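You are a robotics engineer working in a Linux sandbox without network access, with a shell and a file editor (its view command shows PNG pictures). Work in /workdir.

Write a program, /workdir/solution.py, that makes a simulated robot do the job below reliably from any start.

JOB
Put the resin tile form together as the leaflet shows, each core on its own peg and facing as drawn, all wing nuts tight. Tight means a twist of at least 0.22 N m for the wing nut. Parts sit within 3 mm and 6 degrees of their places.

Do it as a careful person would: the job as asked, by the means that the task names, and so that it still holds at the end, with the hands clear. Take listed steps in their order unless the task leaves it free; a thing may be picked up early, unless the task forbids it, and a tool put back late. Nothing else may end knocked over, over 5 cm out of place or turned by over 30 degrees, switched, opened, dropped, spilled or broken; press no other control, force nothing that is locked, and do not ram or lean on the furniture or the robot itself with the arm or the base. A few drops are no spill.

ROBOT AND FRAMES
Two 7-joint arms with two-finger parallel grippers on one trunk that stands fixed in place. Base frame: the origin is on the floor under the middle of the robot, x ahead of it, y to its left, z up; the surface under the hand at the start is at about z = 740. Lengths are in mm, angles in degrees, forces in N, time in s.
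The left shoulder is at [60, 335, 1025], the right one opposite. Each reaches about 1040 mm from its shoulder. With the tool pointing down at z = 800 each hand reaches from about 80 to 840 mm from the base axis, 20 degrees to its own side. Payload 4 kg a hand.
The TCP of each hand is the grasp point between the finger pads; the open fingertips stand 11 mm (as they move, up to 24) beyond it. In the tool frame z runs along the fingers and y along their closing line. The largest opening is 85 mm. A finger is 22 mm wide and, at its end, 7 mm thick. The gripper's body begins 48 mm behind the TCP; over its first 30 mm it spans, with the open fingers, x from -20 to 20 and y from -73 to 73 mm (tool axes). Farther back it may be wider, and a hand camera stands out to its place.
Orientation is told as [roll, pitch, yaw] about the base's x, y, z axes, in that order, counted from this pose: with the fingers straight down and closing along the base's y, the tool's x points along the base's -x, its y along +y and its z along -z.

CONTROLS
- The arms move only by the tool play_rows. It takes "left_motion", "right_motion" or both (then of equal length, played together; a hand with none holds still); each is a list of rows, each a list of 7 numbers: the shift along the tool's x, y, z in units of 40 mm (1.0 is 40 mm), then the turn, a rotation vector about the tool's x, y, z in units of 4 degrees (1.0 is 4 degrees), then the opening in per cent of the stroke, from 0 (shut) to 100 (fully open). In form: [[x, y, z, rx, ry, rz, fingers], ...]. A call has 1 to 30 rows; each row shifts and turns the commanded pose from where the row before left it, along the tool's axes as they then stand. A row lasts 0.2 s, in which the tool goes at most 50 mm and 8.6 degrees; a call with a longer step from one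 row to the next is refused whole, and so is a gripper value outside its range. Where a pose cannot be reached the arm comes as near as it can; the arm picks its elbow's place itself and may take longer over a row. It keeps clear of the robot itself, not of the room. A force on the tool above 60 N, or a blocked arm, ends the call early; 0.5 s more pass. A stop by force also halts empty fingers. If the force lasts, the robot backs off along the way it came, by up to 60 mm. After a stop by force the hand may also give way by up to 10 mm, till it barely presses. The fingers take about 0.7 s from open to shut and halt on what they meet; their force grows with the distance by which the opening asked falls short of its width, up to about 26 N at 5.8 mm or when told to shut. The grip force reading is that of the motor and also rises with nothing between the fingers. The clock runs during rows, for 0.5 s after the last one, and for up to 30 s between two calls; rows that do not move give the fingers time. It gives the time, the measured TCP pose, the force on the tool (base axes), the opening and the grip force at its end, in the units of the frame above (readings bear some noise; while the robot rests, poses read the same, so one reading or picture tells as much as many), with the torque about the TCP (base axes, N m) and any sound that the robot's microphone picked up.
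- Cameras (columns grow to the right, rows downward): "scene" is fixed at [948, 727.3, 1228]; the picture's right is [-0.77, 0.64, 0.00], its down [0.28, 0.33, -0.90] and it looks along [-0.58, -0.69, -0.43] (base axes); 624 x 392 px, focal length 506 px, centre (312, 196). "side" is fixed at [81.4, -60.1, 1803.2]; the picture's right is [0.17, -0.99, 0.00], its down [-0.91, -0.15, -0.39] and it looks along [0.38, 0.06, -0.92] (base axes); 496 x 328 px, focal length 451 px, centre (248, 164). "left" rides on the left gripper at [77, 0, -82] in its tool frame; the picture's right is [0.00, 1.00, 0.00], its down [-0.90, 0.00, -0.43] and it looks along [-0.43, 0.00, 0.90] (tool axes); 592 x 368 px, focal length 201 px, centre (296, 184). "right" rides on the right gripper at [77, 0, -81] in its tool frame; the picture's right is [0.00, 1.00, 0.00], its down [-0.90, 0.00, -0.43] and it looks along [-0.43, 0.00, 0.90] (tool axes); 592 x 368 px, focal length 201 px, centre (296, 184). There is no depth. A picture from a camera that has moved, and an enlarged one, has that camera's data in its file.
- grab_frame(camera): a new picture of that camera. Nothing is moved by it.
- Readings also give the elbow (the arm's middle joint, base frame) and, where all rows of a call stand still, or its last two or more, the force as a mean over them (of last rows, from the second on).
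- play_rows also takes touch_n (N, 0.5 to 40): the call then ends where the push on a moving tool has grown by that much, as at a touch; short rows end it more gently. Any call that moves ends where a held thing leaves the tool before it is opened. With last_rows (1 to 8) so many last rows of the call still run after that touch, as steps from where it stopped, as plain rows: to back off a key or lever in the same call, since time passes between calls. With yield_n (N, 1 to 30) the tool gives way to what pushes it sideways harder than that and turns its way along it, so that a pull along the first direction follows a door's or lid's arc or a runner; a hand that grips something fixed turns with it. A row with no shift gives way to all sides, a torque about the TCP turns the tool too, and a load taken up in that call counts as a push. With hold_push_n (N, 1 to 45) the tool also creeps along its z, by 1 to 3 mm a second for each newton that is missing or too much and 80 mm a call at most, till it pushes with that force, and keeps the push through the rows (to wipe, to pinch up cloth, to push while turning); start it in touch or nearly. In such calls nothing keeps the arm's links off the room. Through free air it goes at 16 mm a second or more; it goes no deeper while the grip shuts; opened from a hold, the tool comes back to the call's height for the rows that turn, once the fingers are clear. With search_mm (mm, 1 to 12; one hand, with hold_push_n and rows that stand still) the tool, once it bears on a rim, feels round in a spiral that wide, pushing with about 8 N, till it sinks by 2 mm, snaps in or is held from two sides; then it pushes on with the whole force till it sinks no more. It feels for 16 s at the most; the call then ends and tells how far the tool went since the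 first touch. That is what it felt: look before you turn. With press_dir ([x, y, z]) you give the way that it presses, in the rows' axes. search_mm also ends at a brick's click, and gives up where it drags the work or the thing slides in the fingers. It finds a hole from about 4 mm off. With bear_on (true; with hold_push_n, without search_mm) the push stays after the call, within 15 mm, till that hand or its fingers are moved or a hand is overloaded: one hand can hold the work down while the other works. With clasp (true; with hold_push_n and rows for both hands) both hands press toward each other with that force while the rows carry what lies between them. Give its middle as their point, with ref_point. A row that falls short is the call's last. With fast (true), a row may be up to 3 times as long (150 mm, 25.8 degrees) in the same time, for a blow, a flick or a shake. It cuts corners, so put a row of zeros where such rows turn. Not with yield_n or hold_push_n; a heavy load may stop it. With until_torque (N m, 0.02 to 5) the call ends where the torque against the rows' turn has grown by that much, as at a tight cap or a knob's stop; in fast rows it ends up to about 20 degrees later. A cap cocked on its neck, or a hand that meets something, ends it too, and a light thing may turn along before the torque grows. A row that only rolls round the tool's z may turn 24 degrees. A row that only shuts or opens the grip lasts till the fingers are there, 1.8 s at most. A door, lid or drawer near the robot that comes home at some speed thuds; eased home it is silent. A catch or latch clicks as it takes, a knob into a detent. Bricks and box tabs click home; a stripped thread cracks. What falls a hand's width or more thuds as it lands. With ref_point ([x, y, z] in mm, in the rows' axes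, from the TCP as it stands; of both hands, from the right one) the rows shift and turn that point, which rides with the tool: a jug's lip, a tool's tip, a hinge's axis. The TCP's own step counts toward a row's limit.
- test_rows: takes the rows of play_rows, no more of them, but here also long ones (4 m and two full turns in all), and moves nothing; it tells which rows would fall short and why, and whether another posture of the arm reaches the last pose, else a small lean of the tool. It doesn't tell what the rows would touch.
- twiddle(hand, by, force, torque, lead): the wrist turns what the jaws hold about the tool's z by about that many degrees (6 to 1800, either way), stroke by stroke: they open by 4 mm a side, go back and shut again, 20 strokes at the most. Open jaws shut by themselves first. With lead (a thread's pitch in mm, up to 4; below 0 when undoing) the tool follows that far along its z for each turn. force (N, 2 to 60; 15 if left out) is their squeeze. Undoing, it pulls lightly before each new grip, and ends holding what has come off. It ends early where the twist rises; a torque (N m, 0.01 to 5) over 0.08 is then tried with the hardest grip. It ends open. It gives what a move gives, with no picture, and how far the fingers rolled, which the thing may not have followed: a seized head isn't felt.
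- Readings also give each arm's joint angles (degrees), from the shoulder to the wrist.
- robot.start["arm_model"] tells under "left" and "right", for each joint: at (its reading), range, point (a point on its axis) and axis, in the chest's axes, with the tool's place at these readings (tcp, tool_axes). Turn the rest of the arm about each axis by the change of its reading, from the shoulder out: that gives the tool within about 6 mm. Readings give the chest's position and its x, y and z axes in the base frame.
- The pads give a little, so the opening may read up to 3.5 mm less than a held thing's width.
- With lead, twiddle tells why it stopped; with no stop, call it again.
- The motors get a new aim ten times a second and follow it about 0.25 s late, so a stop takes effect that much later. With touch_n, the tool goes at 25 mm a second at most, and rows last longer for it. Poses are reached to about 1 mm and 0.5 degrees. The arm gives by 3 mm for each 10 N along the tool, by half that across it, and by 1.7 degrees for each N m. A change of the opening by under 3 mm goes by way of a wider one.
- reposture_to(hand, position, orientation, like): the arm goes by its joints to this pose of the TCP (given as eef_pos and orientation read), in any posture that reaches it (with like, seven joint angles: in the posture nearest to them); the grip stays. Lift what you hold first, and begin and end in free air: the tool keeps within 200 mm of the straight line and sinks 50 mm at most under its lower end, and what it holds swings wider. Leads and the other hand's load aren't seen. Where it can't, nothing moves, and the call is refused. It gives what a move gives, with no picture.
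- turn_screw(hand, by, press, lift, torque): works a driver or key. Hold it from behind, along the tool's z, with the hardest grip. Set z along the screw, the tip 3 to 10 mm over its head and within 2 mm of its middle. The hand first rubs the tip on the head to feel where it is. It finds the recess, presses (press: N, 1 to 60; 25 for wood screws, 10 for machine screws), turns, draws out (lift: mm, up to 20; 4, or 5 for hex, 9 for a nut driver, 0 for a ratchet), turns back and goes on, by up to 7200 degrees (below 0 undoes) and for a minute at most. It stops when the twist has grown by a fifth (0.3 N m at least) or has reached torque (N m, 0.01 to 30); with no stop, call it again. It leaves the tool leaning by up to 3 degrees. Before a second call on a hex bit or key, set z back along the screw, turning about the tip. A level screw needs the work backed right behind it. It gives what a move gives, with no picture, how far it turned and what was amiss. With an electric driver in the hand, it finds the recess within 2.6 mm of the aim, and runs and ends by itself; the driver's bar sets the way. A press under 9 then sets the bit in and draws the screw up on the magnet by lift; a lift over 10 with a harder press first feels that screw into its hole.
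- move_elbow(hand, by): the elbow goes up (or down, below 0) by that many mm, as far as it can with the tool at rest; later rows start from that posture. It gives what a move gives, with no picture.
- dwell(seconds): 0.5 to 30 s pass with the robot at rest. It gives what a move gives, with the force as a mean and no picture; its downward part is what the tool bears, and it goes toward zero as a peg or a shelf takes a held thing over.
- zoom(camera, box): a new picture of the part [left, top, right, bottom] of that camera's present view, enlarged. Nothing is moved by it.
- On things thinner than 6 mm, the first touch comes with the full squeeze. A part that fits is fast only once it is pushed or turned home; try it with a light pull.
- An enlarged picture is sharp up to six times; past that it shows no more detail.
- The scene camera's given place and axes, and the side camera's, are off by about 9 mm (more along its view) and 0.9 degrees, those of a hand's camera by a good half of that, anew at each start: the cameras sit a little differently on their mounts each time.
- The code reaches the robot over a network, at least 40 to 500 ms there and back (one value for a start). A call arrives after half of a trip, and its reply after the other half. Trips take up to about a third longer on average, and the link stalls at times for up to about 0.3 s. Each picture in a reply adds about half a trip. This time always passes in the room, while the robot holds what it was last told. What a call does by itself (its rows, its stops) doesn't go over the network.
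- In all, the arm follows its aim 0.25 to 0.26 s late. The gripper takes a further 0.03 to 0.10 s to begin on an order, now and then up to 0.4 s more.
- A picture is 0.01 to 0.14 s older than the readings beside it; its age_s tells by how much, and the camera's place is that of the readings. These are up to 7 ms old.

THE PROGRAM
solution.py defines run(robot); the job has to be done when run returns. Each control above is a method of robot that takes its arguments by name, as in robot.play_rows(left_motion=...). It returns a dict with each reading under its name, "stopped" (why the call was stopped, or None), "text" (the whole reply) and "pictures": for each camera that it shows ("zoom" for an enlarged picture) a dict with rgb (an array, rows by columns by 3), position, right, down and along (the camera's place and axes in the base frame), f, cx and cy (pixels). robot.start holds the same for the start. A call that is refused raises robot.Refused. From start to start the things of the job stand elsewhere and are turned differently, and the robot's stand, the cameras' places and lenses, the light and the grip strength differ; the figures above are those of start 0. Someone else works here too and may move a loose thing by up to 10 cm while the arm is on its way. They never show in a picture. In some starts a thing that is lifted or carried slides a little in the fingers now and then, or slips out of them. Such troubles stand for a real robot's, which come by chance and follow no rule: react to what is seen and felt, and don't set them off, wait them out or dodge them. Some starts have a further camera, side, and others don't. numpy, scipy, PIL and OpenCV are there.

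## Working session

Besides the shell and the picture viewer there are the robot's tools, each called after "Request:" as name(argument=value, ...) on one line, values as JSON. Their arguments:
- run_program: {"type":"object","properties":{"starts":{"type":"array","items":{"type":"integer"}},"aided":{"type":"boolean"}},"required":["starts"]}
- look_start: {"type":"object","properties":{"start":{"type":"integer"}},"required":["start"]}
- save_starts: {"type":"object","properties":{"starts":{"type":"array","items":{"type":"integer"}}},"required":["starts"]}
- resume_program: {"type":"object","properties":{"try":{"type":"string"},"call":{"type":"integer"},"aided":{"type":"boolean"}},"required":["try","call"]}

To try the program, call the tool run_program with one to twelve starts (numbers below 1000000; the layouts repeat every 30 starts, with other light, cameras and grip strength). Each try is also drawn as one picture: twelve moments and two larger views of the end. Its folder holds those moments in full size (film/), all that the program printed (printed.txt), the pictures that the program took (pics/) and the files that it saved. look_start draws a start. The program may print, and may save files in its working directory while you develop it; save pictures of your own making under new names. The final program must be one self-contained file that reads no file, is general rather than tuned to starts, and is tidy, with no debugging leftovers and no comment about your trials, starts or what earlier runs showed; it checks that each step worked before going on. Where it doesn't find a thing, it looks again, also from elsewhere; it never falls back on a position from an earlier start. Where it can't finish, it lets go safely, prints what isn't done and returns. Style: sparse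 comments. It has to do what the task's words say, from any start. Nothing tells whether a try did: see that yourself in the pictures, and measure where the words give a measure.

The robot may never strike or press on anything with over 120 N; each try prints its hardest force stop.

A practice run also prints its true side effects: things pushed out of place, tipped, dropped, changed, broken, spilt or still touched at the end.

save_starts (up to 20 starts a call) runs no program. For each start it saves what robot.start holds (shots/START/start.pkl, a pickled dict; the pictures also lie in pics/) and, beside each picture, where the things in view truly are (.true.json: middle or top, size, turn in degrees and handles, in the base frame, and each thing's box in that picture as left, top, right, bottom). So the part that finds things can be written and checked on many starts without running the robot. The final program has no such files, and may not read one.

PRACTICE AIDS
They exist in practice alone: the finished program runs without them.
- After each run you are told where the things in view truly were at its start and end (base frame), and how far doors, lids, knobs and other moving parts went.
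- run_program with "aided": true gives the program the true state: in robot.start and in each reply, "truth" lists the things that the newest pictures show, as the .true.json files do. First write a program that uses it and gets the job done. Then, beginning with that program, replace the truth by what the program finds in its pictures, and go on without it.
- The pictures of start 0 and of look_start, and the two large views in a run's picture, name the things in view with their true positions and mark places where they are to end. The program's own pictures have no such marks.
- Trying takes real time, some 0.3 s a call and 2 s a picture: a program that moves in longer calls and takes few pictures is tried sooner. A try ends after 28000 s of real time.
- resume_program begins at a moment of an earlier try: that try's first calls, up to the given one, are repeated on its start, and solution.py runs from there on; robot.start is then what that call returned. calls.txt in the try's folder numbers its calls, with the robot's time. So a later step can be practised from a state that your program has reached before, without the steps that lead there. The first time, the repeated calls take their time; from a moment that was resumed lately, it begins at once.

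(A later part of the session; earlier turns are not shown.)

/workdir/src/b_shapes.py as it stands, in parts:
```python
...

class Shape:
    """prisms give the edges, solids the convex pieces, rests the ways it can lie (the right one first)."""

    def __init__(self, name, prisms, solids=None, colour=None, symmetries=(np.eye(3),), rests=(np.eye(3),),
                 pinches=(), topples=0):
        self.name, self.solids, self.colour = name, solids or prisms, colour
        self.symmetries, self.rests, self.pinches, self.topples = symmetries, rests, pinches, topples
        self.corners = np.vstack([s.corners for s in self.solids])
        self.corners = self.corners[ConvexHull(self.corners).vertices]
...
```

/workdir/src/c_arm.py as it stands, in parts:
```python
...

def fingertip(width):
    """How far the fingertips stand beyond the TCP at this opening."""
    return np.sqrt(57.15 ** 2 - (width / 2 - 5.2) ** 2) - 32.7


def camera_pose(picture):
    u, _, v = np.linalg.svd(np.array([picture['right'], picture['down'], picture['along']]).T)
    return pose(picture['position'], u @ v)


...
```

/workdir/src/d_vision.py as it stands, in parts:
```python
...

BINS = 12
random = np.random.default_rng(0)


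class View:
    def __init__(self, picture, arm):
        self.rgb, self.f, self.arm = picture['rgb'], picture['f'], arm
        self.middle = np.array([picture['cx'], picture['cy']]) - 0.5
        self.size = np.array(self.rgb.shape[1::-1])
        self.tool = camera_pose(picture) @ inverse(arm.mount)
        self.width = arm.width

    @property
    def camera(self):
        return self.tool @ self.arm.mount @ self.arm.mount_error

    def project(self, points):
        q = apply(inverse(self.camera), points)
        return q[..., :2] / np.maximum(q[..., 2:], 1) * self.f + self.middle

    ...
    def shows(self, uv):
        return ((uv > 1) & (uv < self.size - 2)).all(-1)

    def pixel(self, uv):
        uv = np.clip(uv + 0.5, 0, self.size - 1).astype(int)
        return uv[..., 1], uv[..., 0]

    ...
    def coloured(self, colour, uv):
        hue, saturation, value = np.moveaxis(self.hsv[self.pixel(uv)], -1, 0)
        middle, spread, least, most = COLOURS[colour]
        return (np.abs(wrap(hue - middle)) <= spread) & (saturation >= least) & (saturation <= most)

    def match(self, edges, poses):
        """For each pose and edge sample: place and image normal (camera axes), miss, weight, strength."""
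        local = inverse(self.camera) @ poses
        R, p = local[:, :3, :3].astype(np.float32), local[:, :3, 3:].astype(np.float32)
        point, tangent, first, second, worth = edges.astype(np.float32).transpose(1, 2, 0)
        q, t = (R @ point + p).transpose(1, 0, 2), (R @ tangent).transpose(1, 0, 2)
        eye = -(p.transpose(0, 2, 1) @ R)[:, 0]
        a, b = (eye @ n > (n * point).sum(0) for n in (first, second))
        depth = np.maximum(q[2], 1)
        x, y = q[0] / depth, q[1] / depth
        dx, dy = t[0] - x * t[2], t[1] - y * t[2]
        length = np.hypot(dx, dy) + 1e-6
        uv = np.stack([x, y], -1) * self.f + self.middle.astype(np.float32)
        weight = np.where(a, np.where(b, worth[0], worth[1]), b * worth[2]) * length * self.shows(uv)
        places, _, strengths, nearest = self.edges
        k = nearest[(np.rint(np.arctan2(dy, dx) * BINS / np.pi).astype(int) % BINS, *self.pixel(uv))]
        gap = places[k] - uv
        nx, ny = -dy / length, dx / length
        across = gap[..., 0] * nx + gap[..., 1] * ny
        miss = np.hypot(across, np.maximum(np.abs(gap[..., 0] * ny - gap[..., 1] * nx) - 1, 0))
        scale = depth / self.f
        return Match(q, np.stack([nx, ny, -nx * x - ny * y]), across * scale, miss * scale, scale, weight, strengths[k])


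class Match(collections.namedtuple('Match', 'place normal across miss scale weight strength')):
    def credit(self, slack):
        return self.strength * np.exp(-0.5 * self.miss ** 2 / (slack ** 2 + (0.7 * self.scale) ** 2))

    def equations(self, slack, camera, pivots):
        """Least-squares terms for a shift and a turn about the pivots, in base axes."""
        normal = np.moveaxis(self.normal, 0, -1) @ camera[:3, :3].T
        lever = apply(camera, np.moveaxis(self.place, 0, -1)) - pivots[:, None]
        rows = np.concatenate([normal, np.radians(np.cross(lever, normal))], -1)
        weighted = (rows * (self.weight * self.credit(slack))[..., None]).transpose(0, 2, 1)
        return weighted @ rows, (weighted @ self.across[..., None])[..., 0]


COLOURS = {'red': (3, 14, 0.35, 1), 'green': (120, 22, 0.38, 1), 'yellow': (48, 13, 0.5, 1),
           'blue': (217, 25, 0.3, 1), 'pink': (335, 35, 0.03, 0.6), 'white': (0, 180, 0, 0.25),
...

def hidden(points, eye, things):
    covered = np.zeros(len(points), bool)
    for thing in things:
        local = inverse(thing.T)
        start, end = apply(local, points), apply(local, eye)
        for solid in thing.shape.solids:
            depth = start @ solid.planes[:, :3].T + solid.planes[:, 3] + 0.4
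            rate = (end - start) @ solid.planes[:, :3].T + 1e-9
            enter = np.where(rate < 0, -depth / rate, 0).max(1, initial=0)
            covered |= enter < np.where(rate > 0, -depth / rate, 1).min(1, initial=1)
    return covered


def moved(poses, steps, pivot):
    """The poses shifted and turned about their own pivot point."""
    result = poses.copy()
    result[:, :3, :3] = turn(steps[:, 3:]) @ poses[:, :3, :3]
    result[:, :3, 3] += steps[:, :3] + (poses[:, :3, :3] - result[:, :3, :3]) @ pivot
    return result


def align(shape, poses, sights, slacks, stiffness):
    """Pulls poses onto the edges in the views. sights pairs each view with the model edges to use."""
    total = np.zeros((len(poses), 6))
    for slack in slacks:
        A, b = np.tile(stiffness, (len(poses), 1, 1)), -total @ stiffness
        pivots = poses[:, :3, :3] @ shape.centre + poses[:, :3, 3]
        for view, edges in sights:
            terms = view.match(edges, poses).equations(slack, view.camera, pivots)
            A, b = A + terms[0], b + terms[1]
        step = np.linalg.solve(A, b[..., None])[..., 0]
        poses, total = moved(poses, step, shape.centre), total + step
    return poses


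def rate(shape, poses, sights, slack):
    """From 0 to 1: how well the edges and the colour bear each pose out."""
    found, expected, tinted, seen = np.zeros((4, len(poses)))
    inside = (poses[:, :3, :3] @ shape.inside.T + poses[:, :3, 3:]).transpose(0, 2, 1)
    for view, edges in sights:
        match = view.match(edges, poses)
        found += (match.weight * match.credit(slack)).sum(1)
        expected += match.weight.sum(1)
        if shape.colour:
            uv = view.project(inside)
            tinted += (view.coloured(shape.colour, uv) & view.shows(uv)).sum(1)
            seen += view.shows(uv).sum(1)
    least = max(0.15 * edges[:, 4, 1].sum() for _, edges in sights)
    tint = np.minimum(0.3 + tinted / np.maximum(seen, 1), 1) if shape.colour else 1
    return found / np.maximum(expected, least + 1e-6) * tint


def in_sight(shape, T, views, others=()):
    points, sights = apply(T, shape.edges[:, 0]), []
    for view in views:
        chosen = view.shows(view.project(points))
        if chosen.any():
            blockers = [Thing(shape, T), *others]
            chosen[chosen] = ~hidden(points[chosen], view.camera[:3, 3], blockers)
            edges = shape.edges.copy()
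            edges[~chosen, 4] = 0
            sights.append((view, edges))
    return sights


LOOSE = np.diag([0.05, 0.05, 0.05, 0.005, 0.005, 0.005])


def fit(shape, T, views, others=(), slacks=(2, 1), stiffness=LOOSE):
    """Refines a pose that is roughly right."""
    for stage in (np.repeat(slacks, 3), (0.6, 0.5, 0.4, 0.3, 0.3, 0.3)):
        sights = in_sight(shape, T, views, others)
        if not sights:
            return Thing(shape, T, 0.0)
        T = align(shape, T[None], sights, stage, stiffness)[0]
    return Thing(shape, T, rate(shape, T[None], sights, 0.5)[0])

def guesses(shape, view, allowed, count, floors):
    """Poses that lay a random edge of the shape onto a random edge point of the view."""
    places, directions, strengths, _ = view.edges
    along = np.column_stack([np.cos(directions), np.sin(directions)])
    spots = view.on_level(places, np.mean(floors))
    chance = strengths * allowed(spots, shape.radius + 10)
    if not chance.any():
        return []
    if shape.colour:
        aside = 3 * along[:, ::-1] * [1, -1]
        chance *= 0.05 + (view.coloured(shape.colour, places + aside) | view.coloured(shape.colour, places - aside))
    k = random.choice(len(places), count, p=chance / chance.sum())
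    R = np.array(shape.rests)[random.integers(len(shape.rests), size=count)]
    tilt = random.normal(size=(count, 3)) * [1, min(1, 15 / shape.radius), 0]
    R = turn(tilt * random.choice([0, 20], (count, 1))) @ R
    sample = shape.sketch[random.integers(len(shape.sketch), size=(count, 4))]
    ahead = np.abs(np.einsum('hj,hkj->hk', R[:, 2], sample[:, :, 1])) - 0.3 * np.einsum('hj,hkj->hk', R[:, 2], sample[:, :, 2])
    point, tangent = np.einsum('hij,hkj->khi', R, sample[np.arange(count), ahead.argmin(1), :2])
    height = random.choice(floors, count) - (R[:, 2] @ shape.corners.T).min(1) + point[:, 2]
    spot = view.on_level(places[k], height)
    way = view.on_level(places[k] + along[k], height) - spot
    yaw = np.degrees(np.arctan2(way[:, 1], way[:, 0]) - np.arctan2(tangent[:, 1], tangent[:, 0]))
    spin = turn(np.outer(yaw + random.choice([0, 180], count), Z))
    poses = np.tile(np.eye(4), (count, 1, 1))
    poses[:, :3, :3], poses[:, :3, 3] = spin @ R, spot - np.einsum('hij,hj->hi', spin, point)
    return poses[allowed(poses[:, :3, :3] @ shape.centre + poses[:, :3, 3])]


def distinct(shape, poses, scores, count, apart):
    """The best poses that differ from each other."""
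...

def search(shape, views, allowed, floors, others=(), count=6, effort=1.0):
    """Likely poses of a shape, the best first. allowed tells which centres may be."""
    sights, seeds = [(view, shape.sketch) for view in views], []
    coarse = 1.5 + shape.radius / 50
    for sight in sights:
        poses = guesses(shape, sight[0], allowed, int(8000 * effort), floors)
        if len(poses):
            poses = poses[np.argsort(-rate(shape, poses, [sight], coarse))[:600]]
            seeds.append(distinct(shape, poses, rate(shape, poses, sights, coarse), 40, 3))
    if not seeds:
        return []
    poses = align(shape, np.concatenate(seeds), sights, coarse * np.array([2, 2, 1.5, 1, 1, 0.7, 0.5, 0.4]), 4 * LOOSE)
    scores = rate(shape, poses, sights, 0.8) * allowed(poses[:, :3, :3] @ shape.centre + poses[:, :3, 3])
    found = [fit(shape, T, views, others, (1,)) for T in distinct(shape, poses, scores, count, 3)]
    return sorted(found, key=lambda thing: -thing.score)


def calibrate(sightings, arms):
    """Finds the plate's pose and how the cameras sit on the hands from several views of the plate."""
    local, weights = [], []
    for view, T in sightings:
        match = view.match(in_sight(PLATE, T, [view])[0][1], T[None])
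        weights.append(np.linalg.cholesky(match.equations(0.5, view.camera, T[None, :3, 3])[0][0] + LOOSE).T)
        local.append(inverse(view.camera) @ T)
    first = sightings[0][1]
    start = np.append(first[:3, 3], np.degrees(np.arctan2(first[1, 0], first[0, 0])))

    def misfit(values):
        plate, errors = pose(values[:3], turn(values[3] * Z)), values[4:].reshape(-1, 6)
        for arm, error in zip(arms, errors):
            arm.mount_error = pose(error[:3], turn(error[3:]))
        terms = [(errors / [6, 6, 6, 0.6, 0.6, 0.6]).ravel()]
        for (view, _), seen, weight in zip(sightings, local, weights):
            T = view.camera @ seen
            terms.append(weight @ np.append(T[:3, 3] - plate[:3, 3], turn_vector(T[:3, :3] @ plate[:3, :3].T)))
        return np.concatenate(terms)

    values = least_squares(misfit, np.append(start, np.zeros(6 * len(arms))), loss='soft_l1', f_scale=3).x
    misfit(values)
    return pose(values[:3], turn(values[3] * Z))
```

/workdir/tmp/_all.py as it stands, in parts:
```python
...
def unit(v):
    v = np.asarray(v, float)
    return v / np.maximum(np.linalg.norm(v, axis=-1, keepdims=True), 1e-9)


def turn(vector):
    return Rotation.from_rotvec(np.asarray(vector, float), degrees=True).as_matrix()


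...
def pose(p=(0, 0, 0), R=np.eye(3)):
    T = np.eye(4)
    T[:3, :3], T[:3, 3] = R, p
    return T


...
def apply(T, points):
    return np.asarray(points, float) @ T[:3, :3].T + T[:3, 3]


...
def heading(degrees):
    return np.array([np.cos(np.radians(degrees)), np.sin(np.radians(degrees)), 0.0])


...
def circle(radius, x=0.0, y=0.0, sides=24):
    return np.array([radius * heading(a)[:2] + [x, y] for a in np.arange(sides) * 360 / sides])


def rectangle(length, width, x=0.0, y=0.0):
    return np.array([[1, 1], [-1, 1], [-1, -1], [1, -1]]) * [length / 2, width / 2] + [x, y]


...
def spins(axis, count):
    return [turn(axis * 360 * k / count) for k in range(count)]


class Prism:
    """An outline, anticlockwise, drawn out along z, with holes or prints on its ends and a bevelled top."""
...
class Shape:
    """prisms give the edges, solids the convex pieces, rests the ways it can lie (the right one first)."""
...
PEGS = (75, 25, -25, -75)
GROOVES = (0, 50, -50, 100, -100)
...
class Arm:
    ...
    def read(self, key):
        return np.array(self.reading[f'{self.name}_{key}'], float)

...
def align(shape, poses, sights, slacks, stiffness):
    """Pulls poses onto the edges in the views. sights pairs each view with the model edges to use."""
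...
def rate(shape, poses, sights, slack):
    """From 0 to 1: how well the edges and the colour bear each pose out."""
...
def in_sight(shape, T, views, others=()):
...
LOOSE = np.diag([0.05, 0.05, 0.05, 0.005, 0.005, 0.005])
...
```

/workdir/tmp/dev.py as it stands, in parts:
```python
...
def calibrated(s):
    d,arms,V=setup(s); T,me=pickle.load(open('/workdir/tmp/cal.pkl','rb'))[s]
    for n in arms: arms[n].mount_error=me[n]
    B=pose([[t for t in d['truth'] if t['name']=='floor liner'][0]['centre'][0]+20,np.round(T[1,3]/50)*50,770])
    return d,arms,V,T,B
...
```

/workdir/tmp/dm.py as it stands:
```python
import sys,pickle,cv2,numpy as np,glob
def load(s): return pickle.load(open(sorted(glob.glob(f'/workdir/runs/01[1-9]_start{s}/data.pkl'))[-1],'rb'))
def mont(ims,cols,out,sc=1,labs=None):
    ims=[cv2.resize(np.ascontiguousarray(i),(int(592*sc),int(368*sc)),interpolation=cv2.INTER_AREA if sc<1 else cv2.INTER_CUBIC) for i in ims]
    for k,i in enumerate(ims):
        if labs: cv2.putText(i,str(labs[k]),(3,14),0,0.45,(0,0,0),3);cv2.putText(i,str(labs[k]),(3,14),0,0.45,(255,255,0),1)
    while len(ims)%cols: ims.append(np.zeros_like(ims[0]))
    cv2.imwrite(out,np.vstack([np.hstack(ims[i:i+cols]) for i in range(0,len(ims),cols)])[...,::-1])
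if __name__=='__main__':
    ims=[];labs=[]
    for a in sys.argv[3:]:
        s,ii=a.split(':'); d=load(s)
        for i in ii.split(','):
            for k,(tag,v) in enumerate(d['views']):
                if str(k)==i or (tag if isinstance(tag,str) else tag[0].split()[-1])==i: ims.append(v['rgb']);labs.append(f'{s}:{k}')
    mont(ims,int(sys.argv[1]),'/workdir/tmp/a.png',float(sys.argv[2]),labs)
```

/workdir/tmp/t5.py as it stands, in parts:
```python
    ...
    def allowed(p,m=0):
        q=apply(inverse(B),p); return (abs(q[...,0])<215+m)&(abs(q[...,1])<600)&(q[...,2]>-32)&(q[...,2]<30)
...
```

View /workdir/tmp/a.png

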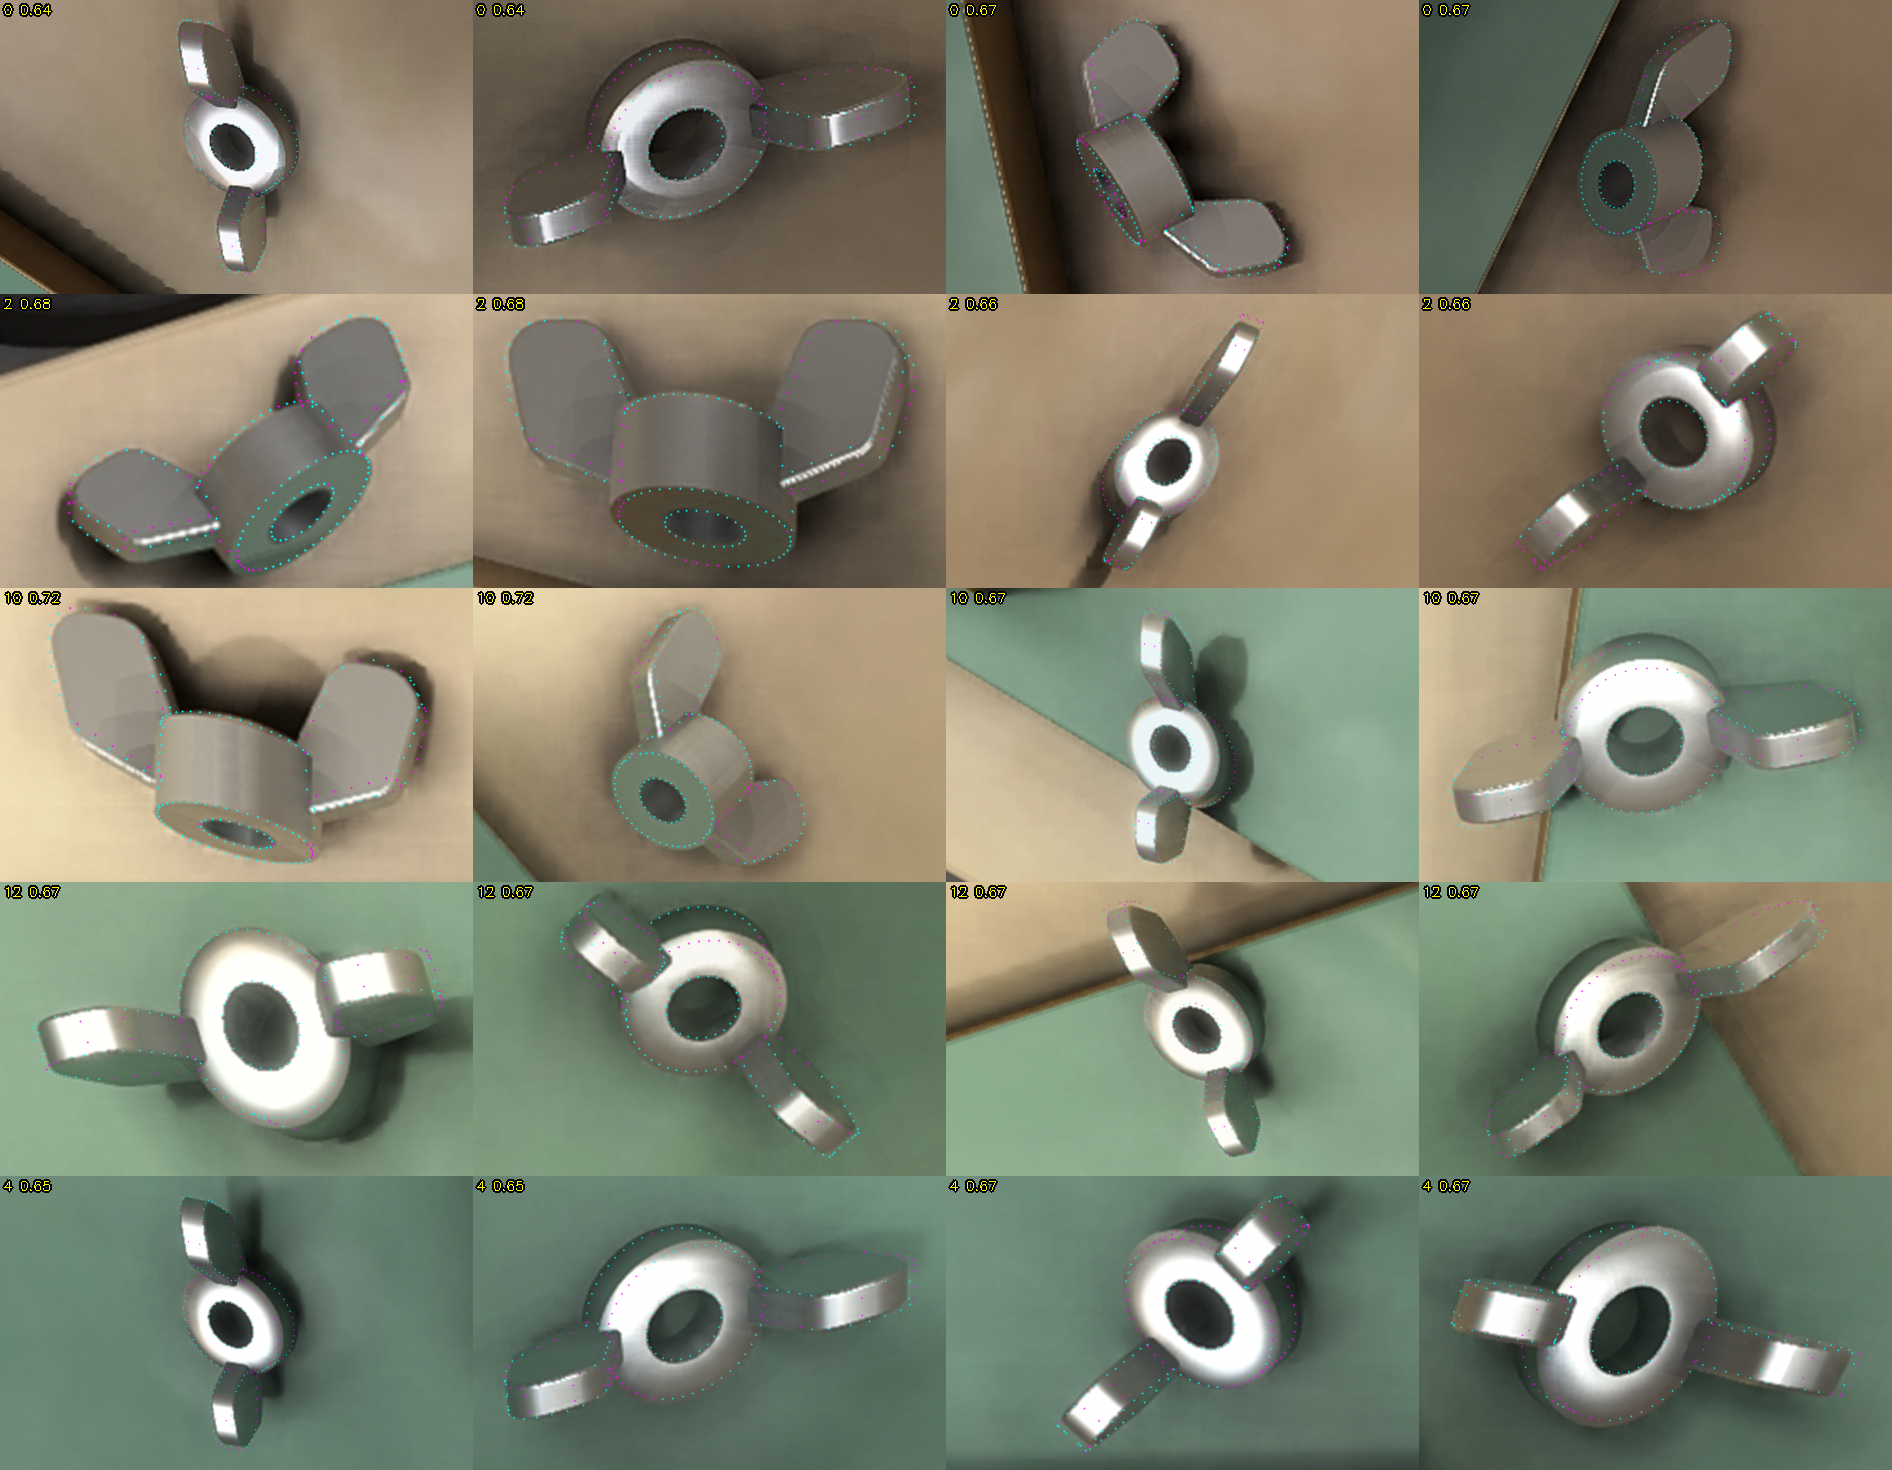

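```bash
cd /workdir && python3 tmp/t6.py all 0 2 10 11 12 15 19 && cat > tmp/t7.py <<'E'
exec(open('/workdir/tmp/dev.py').read())
res=pickle.load(open('/workdir/tmp/res.pkl','rb'))
def nut(p):
    w=np.array(p[6:]).reshape(-1,2)
    return Shape('wing nut',[Prism(circle(p[0]),-9,p[1],[],[circle(p[2])]),Prism(circle(5.5,sides=12),p[1]-1,p[3],[circle(p[4])],worth=(0,.3,.3))]+[Prism(w,-p[5],p[5],frame=pose(R=R@turn(90*X))) for R in spins(Z,2)])
def bar(p):
    h=[circle(p[0],x) for x in (p[1],-p[1])]
    return Shape('clamp bar',[Prism([p[2]*heading(90*k+a)[:2]+c for k,c in enumerate(rectangle(p[3]-2*p[2],p[4]-2*p[2])) for a in (0,30,60,90)],-p[5],p[5],h,h)])
def wall(p):
    h=[circle(p[0],x) for x in (p[1],-p[1])]; l,w,g,dp=p[2:6]
    return Shape('wall',[Prism([(-l,w),(-l,-w),(l,-w),(l,w)]+[(x+dx,y) for x in sorted(GROOVES,reverse=True) for dx,y in ((g,w),(g,dp),(-g,dp),(-g,w))],-p[6],p[6],h,h)])
def red(p): return Shape('red core',[Prism([R[:2,:2]@(p[0],y) for R in spins(Z,3) for y in (-p[1],p[1])],-p[2],p[2],[],[rectangle(p[3],p[3])])])
def green(p): return Shape('green core',[Prism(circle(p[0]),-p[1],p[1],[],[rectangle(p[2],p[2])])])
def yellow(p): return Shape('yellow core',[Prism(rectangle(p[0],p[0]),-p[1],p[1],[],[rectangle(p[2],p[2])])])
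def blue(p): return Shape('blue core',[Prism([R[:2,:2]@q for R in spins(Z,4) for q in ((p[0],-p[1]),(p[0],p[1]),(p[1],p[1]))],-p[2],p[2],[],[rectangle(p[3],p[3])])],[Prism(rectangle(*s),-p[2],p[2]) for s in ((2*p[0],2*p[1]),(2*p[1],2*p[0]))])
def liner(p):
    h=[rectangle(p[0],p[0],x) for x in PEGS]; return Shape('liner',[Prism(rectangle(p[1],p[2]),-p[3],p[3],h,h)])
def div(p): return Shape('divider',[Prism(rectangle(p[0],p[1]),-p[2],p[2])])
J={'nut':(nut,[7,-1.7,3.3,-.3,3.3,1.5,6.5,0.5,7,-4.9,15,-1.2,16.6,2.7,16.8,6.6,15.6,8.7,12,9.3,9,7.5]),'bar':(bar,[4.2,36,3,100,22,5]),'wall':(wall,[3.8,117,130,8,3.7,3,17]),
'red':(red,[14.5,1.75,20,9.6]),'green':(green,[13,20,9.6]),'yellow':(yellow,[22,20,9.6]),'blue':(blue,[13.8,6.8,20,9.6]),'liner':(liner,[10,212,54,4])}
for name in sys.argv[1:]:
    mk,p=J[name]; p=np.array(p,float); inst=[]
    for s in sorted({k[0] for k in res}):
        d,arms,V,T,B=calibrated(s)
        for (s2,c),(n,Tp) in res.items():
            if s2==s and n==mk(p).name:
                W=[v for v in V if not isinstance(v.tag,str) and v.tag[1]==c]
                if len(W)>1 and len(inst)<10: inst.append([Tp,W])
    def ev(p,keep=False):
        sh=mk(p); sc=[]
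        for i in inst:
            si=in_sight(sh,i[0],i[1]); T=align(sh,i[0][None],si,(.5,.3,.3),LOOSE); sc.append(rate(sh,T,si,.25)[0])
            if keep:i[0]=T[0]
        return np.mean(sc)
    best=ev(p,True); b0=best
    for st in (.4,.3,.15):
        for k in range(len(p)):
            for sg in (1,-1):
                q=p.copy(); q[k]+=sg*st; e=ev(q)
                if e>best+3e-4: best,p=e,q; break
        best=ev(p,True)
    print(name,len(inst),round(b0,3),round(best,3),p,flush=True)
E
timeout 550 python3 tmp/t7.py nut bar wall red green yellow blue liner
```

```text
0  | lin 91/0 e0.9 t0/0 | wal 85/71 e0.9 t0/0 | cla 86/60 e1.5 t28/25 | wal 88/74 e0.9 t0/0 | cla 81/60 e0.9 t1/0 | div 93/79 e1.6 t2/0 | red 94/76 e6.0 t0/0 | gre 92/0 e0.9 t0/0 | yel 87/60 e1.0 t1/0 | blu 92/60 e1.2 t0/0 | win 64/56 e0.9 t2/0 | win 67/47 e1.8 t120/121 0.8
2  | lin 84/0 e1.3 t0/0 | wal 82/69 e1.4 t0/0 | cla 89/64 e1.6 t17/17 | wal 82/67 e1.3 t0/0 | cla 73/53 e1.1 t1/0 | div 91/65 e1.3 t4/0 | red 91/59 e5.6 t1/0 | gre 80/45 e0.7 t0/0 | yel 88/50 e0.9 t1/0 | blu 90/64 e1.0 t0/0 | win 68/36 e1.0 t123/121 | win 66/57 e1.3 t0/0 0.9
10  | lin 88/0 e1.5 t0/0 | wal 92/78 e1.2 t0/0 | cla 89/61 e1.3 t13/13 | wal 80/72 e1.1 t1/0 | cla 89/66 e1.2 t11/11 | div 92/76 e0.7 t4/0 | red 90/90 e0.8 t0/0 | gre 77/52 e1.5 t0/0 | yel 60/49 e1.2 t0/0 | blu 75/75 e0.8 t90/90 | win 73/48 e1.1 t122/121 | win 67/51 e1.0 t2/0 1.1
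11  | lin 77/0 e0.9 t0/0 | wal 86/71 e0.9 t0/0 | cla 76/63 e1.2 t11/11 | wal 88/61 e2.0 t91/90 1v | cla 87/59 e1.6 t1/0 | div 91/68 e1.7 t3/0 | red 73/63 e1.3 t1/0 | gre 87/0 e1.1 t0/0 | yel 81/73 e1.6 t90/90 | blu 89/89 e1.4 t90/90 | win 66/61 e1.0 t2/0 | win 67/57 e1.0 t2/0 1.3
12  | lin 86/46 e1.4 t0/0 | wal 93/79 e1.8 t59/59 1v | cla 73/50 e1.2 t0/0 | wal 92/78 e2.2 t0/0 | cla 89/54 e1.2 t1/0 | div 85/68 e1.9 t4/0 | red 85/84 e5.3 t1/0 | gre 67/0 e1.0 t0/0 | yel 90/56 e0.9 t0/0 | blu 73/51 e1.1 t0/0 | win 67/61 e1.0 t2/0 | win 67/50 e1.0 t2/0 1.1
15  | lin 89/58 e0.4 t0/0 | wal 95/80 e0.5 t0/0 | cla 85/46 e0.7 t1/0 | wal 86/71 e0.4 t0/0 | cla 80/54 e1.0 t130/48 | div 93/82 e1.4 t2/0 | red 87/81 e6.0 t90/90 | gre 78/0 e0.4 t0/0 | yel 87/63 e1.2 t0/0 | blu 89/63 e1.0 t0/0 | win 66/65 e1.0 t2/0 | win 72/67 e0.6 t1/0 0.9
19  | lin 92/0 e0.9 t0/0 | wal 82/69 e1.2 t0/0 | cla 90/63 e0.6 t22/22 | wal 93/78 e0.7 t0/0 | cla 87/67 e0.7 t20/19 | div 92/83 e1.4 t3/0 | red 94/94 e4.8 t90/90 | gre 57/0 e0.7 t0/0 | yel 81/54 e0.5 t0/0 | blu 95/69 e0.7 t0/0 | win 65/51 e1.6 t1/0 | win 64/53 e0.9 t1/0 1.5
nut 10 0.477 0.688 [ 7.55 -1.    3.3   0.    3.3   1.65  5.8   0.6   6.9  -5.75 15.1  -2.05 16.6   3.1  16.8   6.6  15.6   8.55 12.1   8.9   8.6   7.9 ]
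bar 10 0.724 0.817 [ 4.05 36.    2.95 99.6  21.6   4.85]
wall 10 0.826 0.87 [  3.55 117.   129.85   8.     3.7    3.    16.45]
red 7 0.824 0.846 [14.65  1.75 19.85  9.2 ]
green 7 0.835 0.843 [13.   19.75  9.6 ]
yellow 7 0.75 0.883 [21.75 19.7   8.9 ]
blue 7 0.843 0.843 [13.8  6.8 20.   9.6]
liner 7 0.827 0.88 [  9.6 212.   54.    3.6]
```

```bash
cd /workdir && python3 - <<'E'
s=open('src/b_shapes.py').read()
a=s.index("class Shape:")
s=s[:a]+'''Pinch = collections.namedtuple('Pinch', 'axis width middle half offsets penalty', defaults=((0,), 0))


class Shape:
    """prisms give the edges, solids the convex pieces, rests the ways it can lie (the right one first).

    A pinch is a pair of faces to hold it by; topples is the lean from which it still falls into a rest.
    """

    def __init__(self, name, prisms, solids=None, colour=None, symmetries=(np.eye(3),), rests=(np.eye(3),),
                 pinches=(), topples=0):
        self.name, self.prisms, self.solids, self.colour = name, prisms, solids or prisms, colour
        self.symmetries, self.rests = np.array(symmetries), np.array(rests)
        self.pinches, self.topples = pinches, topples
        corners = np.vstack([solid.corners for solid in self.solids])
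        self.corners = corners[ConvexHull(corners).vertices]
        self.radius = np.linalg.norm(corners, axis=1).max()
        self.inside = 0.6 * self.solids[0].corners + 0.4 * self.solids[0].corners.mean(0)

    @functools.cached_property
    def edges(self):
        """Samples of the edges: point, direction, two face normals, worth."""
        samples = []
        for prism in self.prisms:
            R = prism.frame[:3, :3]
            for a, b, first, second, worth in prism.edges():
                length = np.linalg.norm(b - a)
                count = int(length / (1.2 + self.radius / 30)) + 1
                samples += [(apply(prism.frame, a + (b - a) * (k + 0.5) / count), R @ unit(b - a), R @ first,
                             R @ second, np.multiply(worth, length / count)) for k in range(count)]
        edges = np.array(samples)
        for solid in self.solids if len(self.prisms) > 1 else ():
            edges = edges[(edges[:, 0] @ solid.planes[:, :3].T + solid.planes[:, 3]).max(1) > -0.5]
        return edges

    @functools.cached_property
    def sketch(self):
        """Fewer samples that stand for all of them."""
        count = int(np.clip(2 * self.radius, 100, 200))
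        worth = self.edges[:, 4].sum(1) * np.sqrt(1.001 - (self.edges[:, 2] * self.edges[:, 3]).sum(1))
        chosen = np.searchsorted(np.cumsum(worth), (np.arange(count) + 0.5) * worth.sum() / count)
        sketch = self.edges[chosen]
        sketch[:, 4] *= worth.sum() / count / worth[chosen, None]
        return sketch


class Thing:
    def __init__(self, shape, T, score=0.0, evidence=0.0):
        self.shape, self.T, self.score, self.evidence = shape, T, score, evidence

    @property
    def centre(self):
        return self.T[:3, 3]

    @property
    def corners(self):
        return apply(self.T, self.shape.corners)


def block(x, y, z):
    return Prism(rectangle(x[1] - x[0], y[1] - y[0], np.mean(x), np.mean(y)), *z)


ORIGIN = np.zeros(3)
FLIPS = [np.eye(3), turn(180 * X), turn(180 * Y), turn(180 * Z)]
PEGS = (75, 25, -25, -75)
GROOVES = (100, 50, 0, -50, -100)
STUDS = [(x, y) for y in (117, -117) for x in (36, -36)]
TABLE, MAT, STUD_TOP = -30, -15, 57

stripes = [rectangle(8.4, 70.4, -52, y) for y in (75.1, -75.1)]
PLATE = Shape('base plate',
              [Prism(rectangle(119.4, 279.4), MAT, 0, stripes, worth=(0, 0.15, 0.15))]
              + [Prism(rectangle(7.8, 7.8, 0, y), 0, 18, bevel=1.15, worth=(3, 1, 1)) for y in PEGS]
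              + [Prism(circle(2.8, x, y, 16), 0, STUD_TOP, bevel=0.7, worth=(4, 1, 1)) for x, y in STUDS],
              colour='grey')

BOARD = Shape('board', [block((-180, 140), (-420, 420), (TABLE, MAT)), block((33, 117), (-387, -191), (MAT, -7)),
                        block((-126, 86), (288, 342), (MAT, -8))]
              + [block(x, (-105, 105), (MAT, -7)) for x in ((-71.5, -61.5), (61.5, 71.5))]
              + [block((-45, 45), y, (MAT, -7)) for y in ((-151.5, -141.5), (141.5, 151.5))])

liner_holes = [rectangle(9.7, 9.7, x) for x in PEGS]
LINER = Shape('liner', [Prism(rectangle(212, 54), -3.7, 3.7, liner_holes, liner_holes)], colour='pink',
              symmetries=FLIPS, pinches=[Pinch(Y, 54, ORIGIN, (20, 0, 4), (0, 40))], topples=30)

wall_holes = [circle(3.6, x) for x in (117, -117)]
wall_outline = [(-129.9, 8), (-129.9, -8), (129.9, -8), (129.9, 8)] + [
    (x + dx, y) for x in GROOVES for dx, y in ((3.7, 8), (3.7, 3), (-3.7, 3), (-3.7, 8))]
WALL = Shape('wall', [Prism(wall_outline, -16.6, 16.6, wall_holes, wall_holes)], colour='grey',
             symmetries=spins(Y, 2), rests=[np.eye(3), turn(90 * X), turn(-90 * X)], topples=12,
             pinches=[Pinch(Y, 16, ORIGIN, (20, 0, 17), (0, 25, -25, 75, -75)),
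                      Pinch(Z, 34, ORIGIN, (20, 8, 0), (0, 40, -40, 80, -80))])

DIVIDER = Shape('divider', [Prism(rectangle(63.8, 5.9), -12.8, 12.8)], colour='grey', symmetries=FLIPS,
                rests=[np.eye(3), turn(90 * X)], topples=0,
                pinches=[Pinch(Y, 6, ORIGIN, (16, 0, 13), (0, 16)), Pinch(X, 64, ORIGIN, (0, 3, 13)),
                         Pinch(Z, 26, ORIGIN, (12, 3, 0), (0, 20))])

bar_holes = [circle(4.05, x) for x in (36, -36)]
bar_outline = [3 * heading(90 * k + a)[:2] + c for k, c in enumerate(rectangle(93.6, 15.6)) for a in (0, 30, 60, 90)]
BAR = Shape('clamp bar', [Prism(bar_outline, -4.85, 4.85, bar_holes, bar_holes)], symmetries=FLIPS,
            rests=[np.eye(3), turn(90 * X)], topples=40,
            pinches=[Pinch(Y, 22, ORIGIN, (13, 0, 5), (0, 18, -18, 35, -35)),
                     Pinch(Z, 10, ORIGIN, (13, 11, 0), (0, 35, -35))])

wing = [(5.8, 0.6), (6.9, -5.7), (15.1, -2), (16.6, 3.1), (16.8, 6.6), (15.6, 8.5), (12.1, 8.9), (8.6, 7.9)]
NUT = Shape('wing nut',
            [Prism(circle(7.5), -9, -1, [], [circle(3.3)]),
             Prism(circle(5.5, sides=12), -2, 0, [circle(3.3)], worth=(0, 0.3, 0.3))]
            + [Prism(wing, -1.65, 1.65, frame=pose(R=R @ turn(90 * X))) for R in spins(Z, 2)],
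            symmetries=spins(Z, 2), rests=[np.eye(3), turn(121 * X)], topples=28,
            pinches=[Pinch(Y, 15, -5 * Z, (0, 0, 4)), Pinch(X, 33.6, 5 * Z, (0, 1.5, 2.5))])


def core(colour, outline, sides, lies, pinches, solids=None):
    prisms = [Prism(outline, -19.8, 19.8, bottom_marks=[rectangle(9.2, 9.2)])]
    rests = [np.eye(3)] + [turn(90 * Y) @ turn(Z * a) for a in lies] + [turn(180 * X)]
    pinches = pinches + [Pinch(Z, 40, ORIGIN, (7, 7, 0))]
    return Shape(f'{colour} core', prisms, solids, colour, spins(Z, sides), rests, pinches, topples=8)


triangle = [R[:2, :2] @ (14.65, y) for R in spins(Z, 3) for y in (-1.75, 1.75)]
cross = [R[:2, :2] @ p for R in spins(Z, 4) for p in ((13.8, -6.8), (13.8, 6.8), (6.8, 6.8))]
TRIANGLE = core('red', triangle, 3, [60], [Pinch(X, 23.5, 2.9 * X, (0, 1.7, 20)),
                                           Pinch(Y, 27.1, -5.8 * X, (0, 0, 20), penalty=2)])
ROUND = core('green', circle(13), 12, [0], [Pinch(Y, 26, ORIGIN, (0, 0, 20))])
DIAMOND = core('yellow', rectangle(21.8, 21.8), 4, [0], [Pinch(Y, 22, ORIGIN, (11, 0, 20))])
CROSS = core('blue', cross, 4, [0, 45],
             [Pinch(Y, 27.6, ORIGIN, (6.8, 0, 20)), Pinch(heading(45), 29.1, ORIGIN, (0, 0, 20), penalty=1)],
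             [Prism(rectangle(*size), -19.8, 19.8) for size in ((27.6, 13.6), (13.6, 27.6))])
CORES = [TRIANGLE, ROUND, DIAMOND, CROSS]


def fingertip(width):
    """How far the fingertips stand beyond the TCP at this opening."""
    return np.sqrt(57.15 ** 2 - (width / 2 - 5.2) ** 2) - 32.7


def gripper_boxes(width, gap=0.0):
    """Low and high corners in the tool frame, the four of the fingers first; gap opens each finger further."""
    tip, inner, outer = fingertip(width), width / 2, width / 2 + gap
    finger = np.array([[(-11, inner, tip - 38), (11, outer + 7.5, tip)],
                       [(-7.5, inner, tip - 46), (7.5, outer + 14.3, tip - 6.5)]])
    links = max(outer + 34, 68)
    return np.vstack([finger, np.sort(finger * [1, -1, 1], axis=1),
                      [[(-21, -links, -98), (21, links, fingertip(2 * outer) - 42)],
                       [(-56, -20, -123), (0, 20, -81)], [(60, -28, -120), (101, 28, -78)],
                       [(-42, -46, -168), (81, 46, -100)], [(-49, -49, -360), (49, 49, -160)]]])


@functools.lru_cache
def fingers(width):
    return Shape('fingers', [block(*box.T) for box in gripper_boxes(width)[:4]])
'''
open('src/b_shapes.py','w').write(s)
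s=open('src/c_arm.py').read()
a=s.index("def fingertip"); b=s.index("def camera_pose")
open('src/c_arm.py','w').write(s[:a]+s[b:])

s=open('src/d_vision.py').read()
s=s.replace('''BINS = 12
''','''BINS = 12
COLOURS = {'red': (3, 14, 0.3, 1), 'green': (120, 22, 0.33, 1), 'yellow': (48, 15, 0.4, 1),
           'blue': (217, 25, 0.25, 1), 'pink': (335, 35, 0.03, 0.6), 'grey': (0, 180, 0, 0.27)}
LOOSE = np.diag([0.05, 0.05, 0.05, 0.005, 0.005, 0.005])
''')
a=s.index("COLOURS = {'red': (3, 14, 0.35"); b=s.index("def hidden(")
s=s[:a]+s[b:]
s=s.replace("""LOOSE = np.diag([0.05, 0.05, 0.05, 0.005, 0.005, 0.005])


def fit""","def fit")
s=s.replace("        self.width = arm.width\n","        self.fingers = Thing(fingers(round(arm.width)), self.tool)\n        self.novelty = 1.0\n")
s=s.replace('''    def match(self, edges, poses):''','''    def discount(self, things):
        """Makes the edges that known things account for count less."""
        mask = np.zeros(self.rgb.shape[:2], np.uint8)
        for thing in things:
            for solid in thing.shape.solids:
                uv = np.clip(self.project(apply(thing.T, solid.corners)), -2e4, 2e4).round().astype(np.int32)
                if np.sort(solid.half)[1] < 20:
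                    cv2.fillConvexPoly(mask, cv2.convexHull(uv), 1)
                else:
                    cv2.polylines(mask, [cv2.convexHull(uv), uv[:len(uv) // 2]], True, 1)
        mask = cv2.dilate(mask, np.ones((7, 7), np.uint8))
        self.novelty = 1 - 0.75 * mask[self.pixel(self.edges[0])]

    def match(self, edges, poses):''')
s=s.replace("""b * worth[2]) * length * self.shows(uv)
""","""b * worth[2]) * length
""")
s=s.replace("""        return Match(q, np.stack([nx, ny, -nx * x - ny * y]), across * scale, miss * scale, scale, weight, strengths[k])
""","""        return Match(q, np.stack([nx, ny, -nx * x - ny * y]), across * scale, miss * scale, scale,
                     weight * self.shows(uv), weight.sum(1), (strengths * self.novelty)[k])
""")
s=s.replace("scale weight strength')","scale weight whole strength')")
s=s.replace('''def moved(poses, steps, pivot):
    """The poses shifted and turned about their own pivot point."""
''','''def moved(poses, steps):
''')
s=s.replace("steps[:, :3] + (poses[:, :3, :3] - result[:, :3, :3]) @ pivot","steps[:, :3]")
s=s.replace("        pivots = poses[:, :3, :3] @ shape.centre + poses[:, :3, 3]\n","")
s=s.replace("view.camera, pivots)\n            A","view.camera, poses[:, :3, 3])\n            A")
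s=s.replace("moved(poses, step, shape.centre)","moved(poses, step)").replace("def align(shape, poses,","def align(poses,").replace("align(shape, ","align(")
s=s.replace("poses[:, :3, :3] @ shape.centre + poses[:, :3, 3]","poses[:, :3, 3]")
a=s.index("def rate("); b=s.index("def guesses(")
s=s[:a]+'''def rate(shape, poses, sights, slack):
    """For each pose: the share of its edges and colour that the views bear out, and the sum of the evidence."""
    found, expected, whole, tinted, seen = np.zeros((5, len(poses)))
    inside = (poses[:, :3, :3] @ shape.inside.T + poses[:, :3, 3:]).transpose(0, 2, 1)
    for view, edges in sights:
        match = view.match(edges, poses)
        found += (match.weight * match.credit(slack)).sum(1)
        expected += match.weight.sum(1)
        whole += match.whole / len(sights)
        if shape.colour:
            uv = view.project(inside)
            tinted += (view.coloured(shape.colour, uv) & view.shows(uv)).sum(1)
            seen += view.shows(uv).sum(1)
    found *= np.minimum(0.3 + tinted / np.maximum(seen, 1), 1) if shape.colour else 1
    expected = np.maximum(expected, 0.8 * whole + 1)
    return found / expected, found - 0.4 * expected


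def in_sight(shape, T, views, others=()):
    points, sights = apply(T, shape.edges[:, 0]), []
    for view in views:
        framed = np.flatnonzero(view.shows(view.project(points)))
        if len(framed):
            edges = shape.edges.copy()
            blockers = [Thing(shape, T), view.fingers, *others]
            edges[framed[hidden(points[framed], view.camera[:3, 3], blockers)], 4] = 0
            sights.append((view, edges))
    return sights


def fit(shape, T, views, others=(), slacks=(2, 1), stiffness=LOOSE):
    """Refines a pose that is roughly right."""
    for stage in (np.repeat(slacks, 3), (0.6, 0.5, 0.4, 0.3, 0.3, 0.3)):
        sights = in_sight(shape, T, views, others)
        if not sights:
            return Thing(shape, T)
        T = align(T[None], sights, stage, stiffness)[0]
    score, evidence = rate(shape, T[None], sights, 0.5)
    return Thing(shape, T, score[0], evidence[0])


'''+s[b:]
s=s.replace("chance = strengths * allowed","chance = strengths * view.novelty ** 2 * allowed")
a=s.index("def search("); b=s.index("def calibrate(")
s=s[:a]+'''def search(shape, views, allowed, floors, others=(), count=6, effort=1.0):
    """Likely poses of a shape, the best first. allowed tells which centres may be."""
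    sights, seeds, found = [(view, shape.sketch) for view in views], [], []
    coarse = 1.5 + shape.radius / 50
    for view in views:
        view.discount([view.fingers, *others])
    for sight in sights:
        poses = guesses(shape, sight[0], allowed, int(8000 * effort), floors)
        if len(poses):
            poses = poses[np.argsort(-rate(shape, poses, [sight], coarse)[0])[:500]]
            seeds.append(distinct(shape, poses, rate(shape, poses, sights, coarse)[0], 40, 3))
    if seeds:
        poses = align(np.concatenate(seeds), sights, coarse * np.array([2, 2, 1.5, 1, 1, 0.7, 0.5, 0.4]), 4 * LOOSE)
        scores = rate(shape, poses, sights, 0.8)[0] * allowed(poses[:, :3, 3])
        found = [fit(shape, T, views, others, (1,)) for T in distinct(shape, poses, scores, count, 3)]
    for view in views:
        view.novelty = 1.0
    return sorted(found, key=lambda thing: -thing.evidence)


'''+s[b:]
open('src/d_vision.py','w').write(s)
E
cat > tmp/t8.py <<'E'
exec(open('/workdir/tmp/dev.py').read())
ims=[]
for s in (0,10,15,17,19,29):
    d,arms,V,T,B=calibrated(s)
    ims.append([v for v in V if v.tag=='leaflet'][0].rgb)
ims+= [cv2.resize(calibrated(s)[0]['start']['pictures']['scene']['rgb'],(592,368)) for s in (0,12,29)]
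mont(ims,3,'/workdir/tmp/a.png',1,[0,10,15,17,19,29,0,12,29])
E
python3 tmp/t8.py
```

```text
(no output)
```

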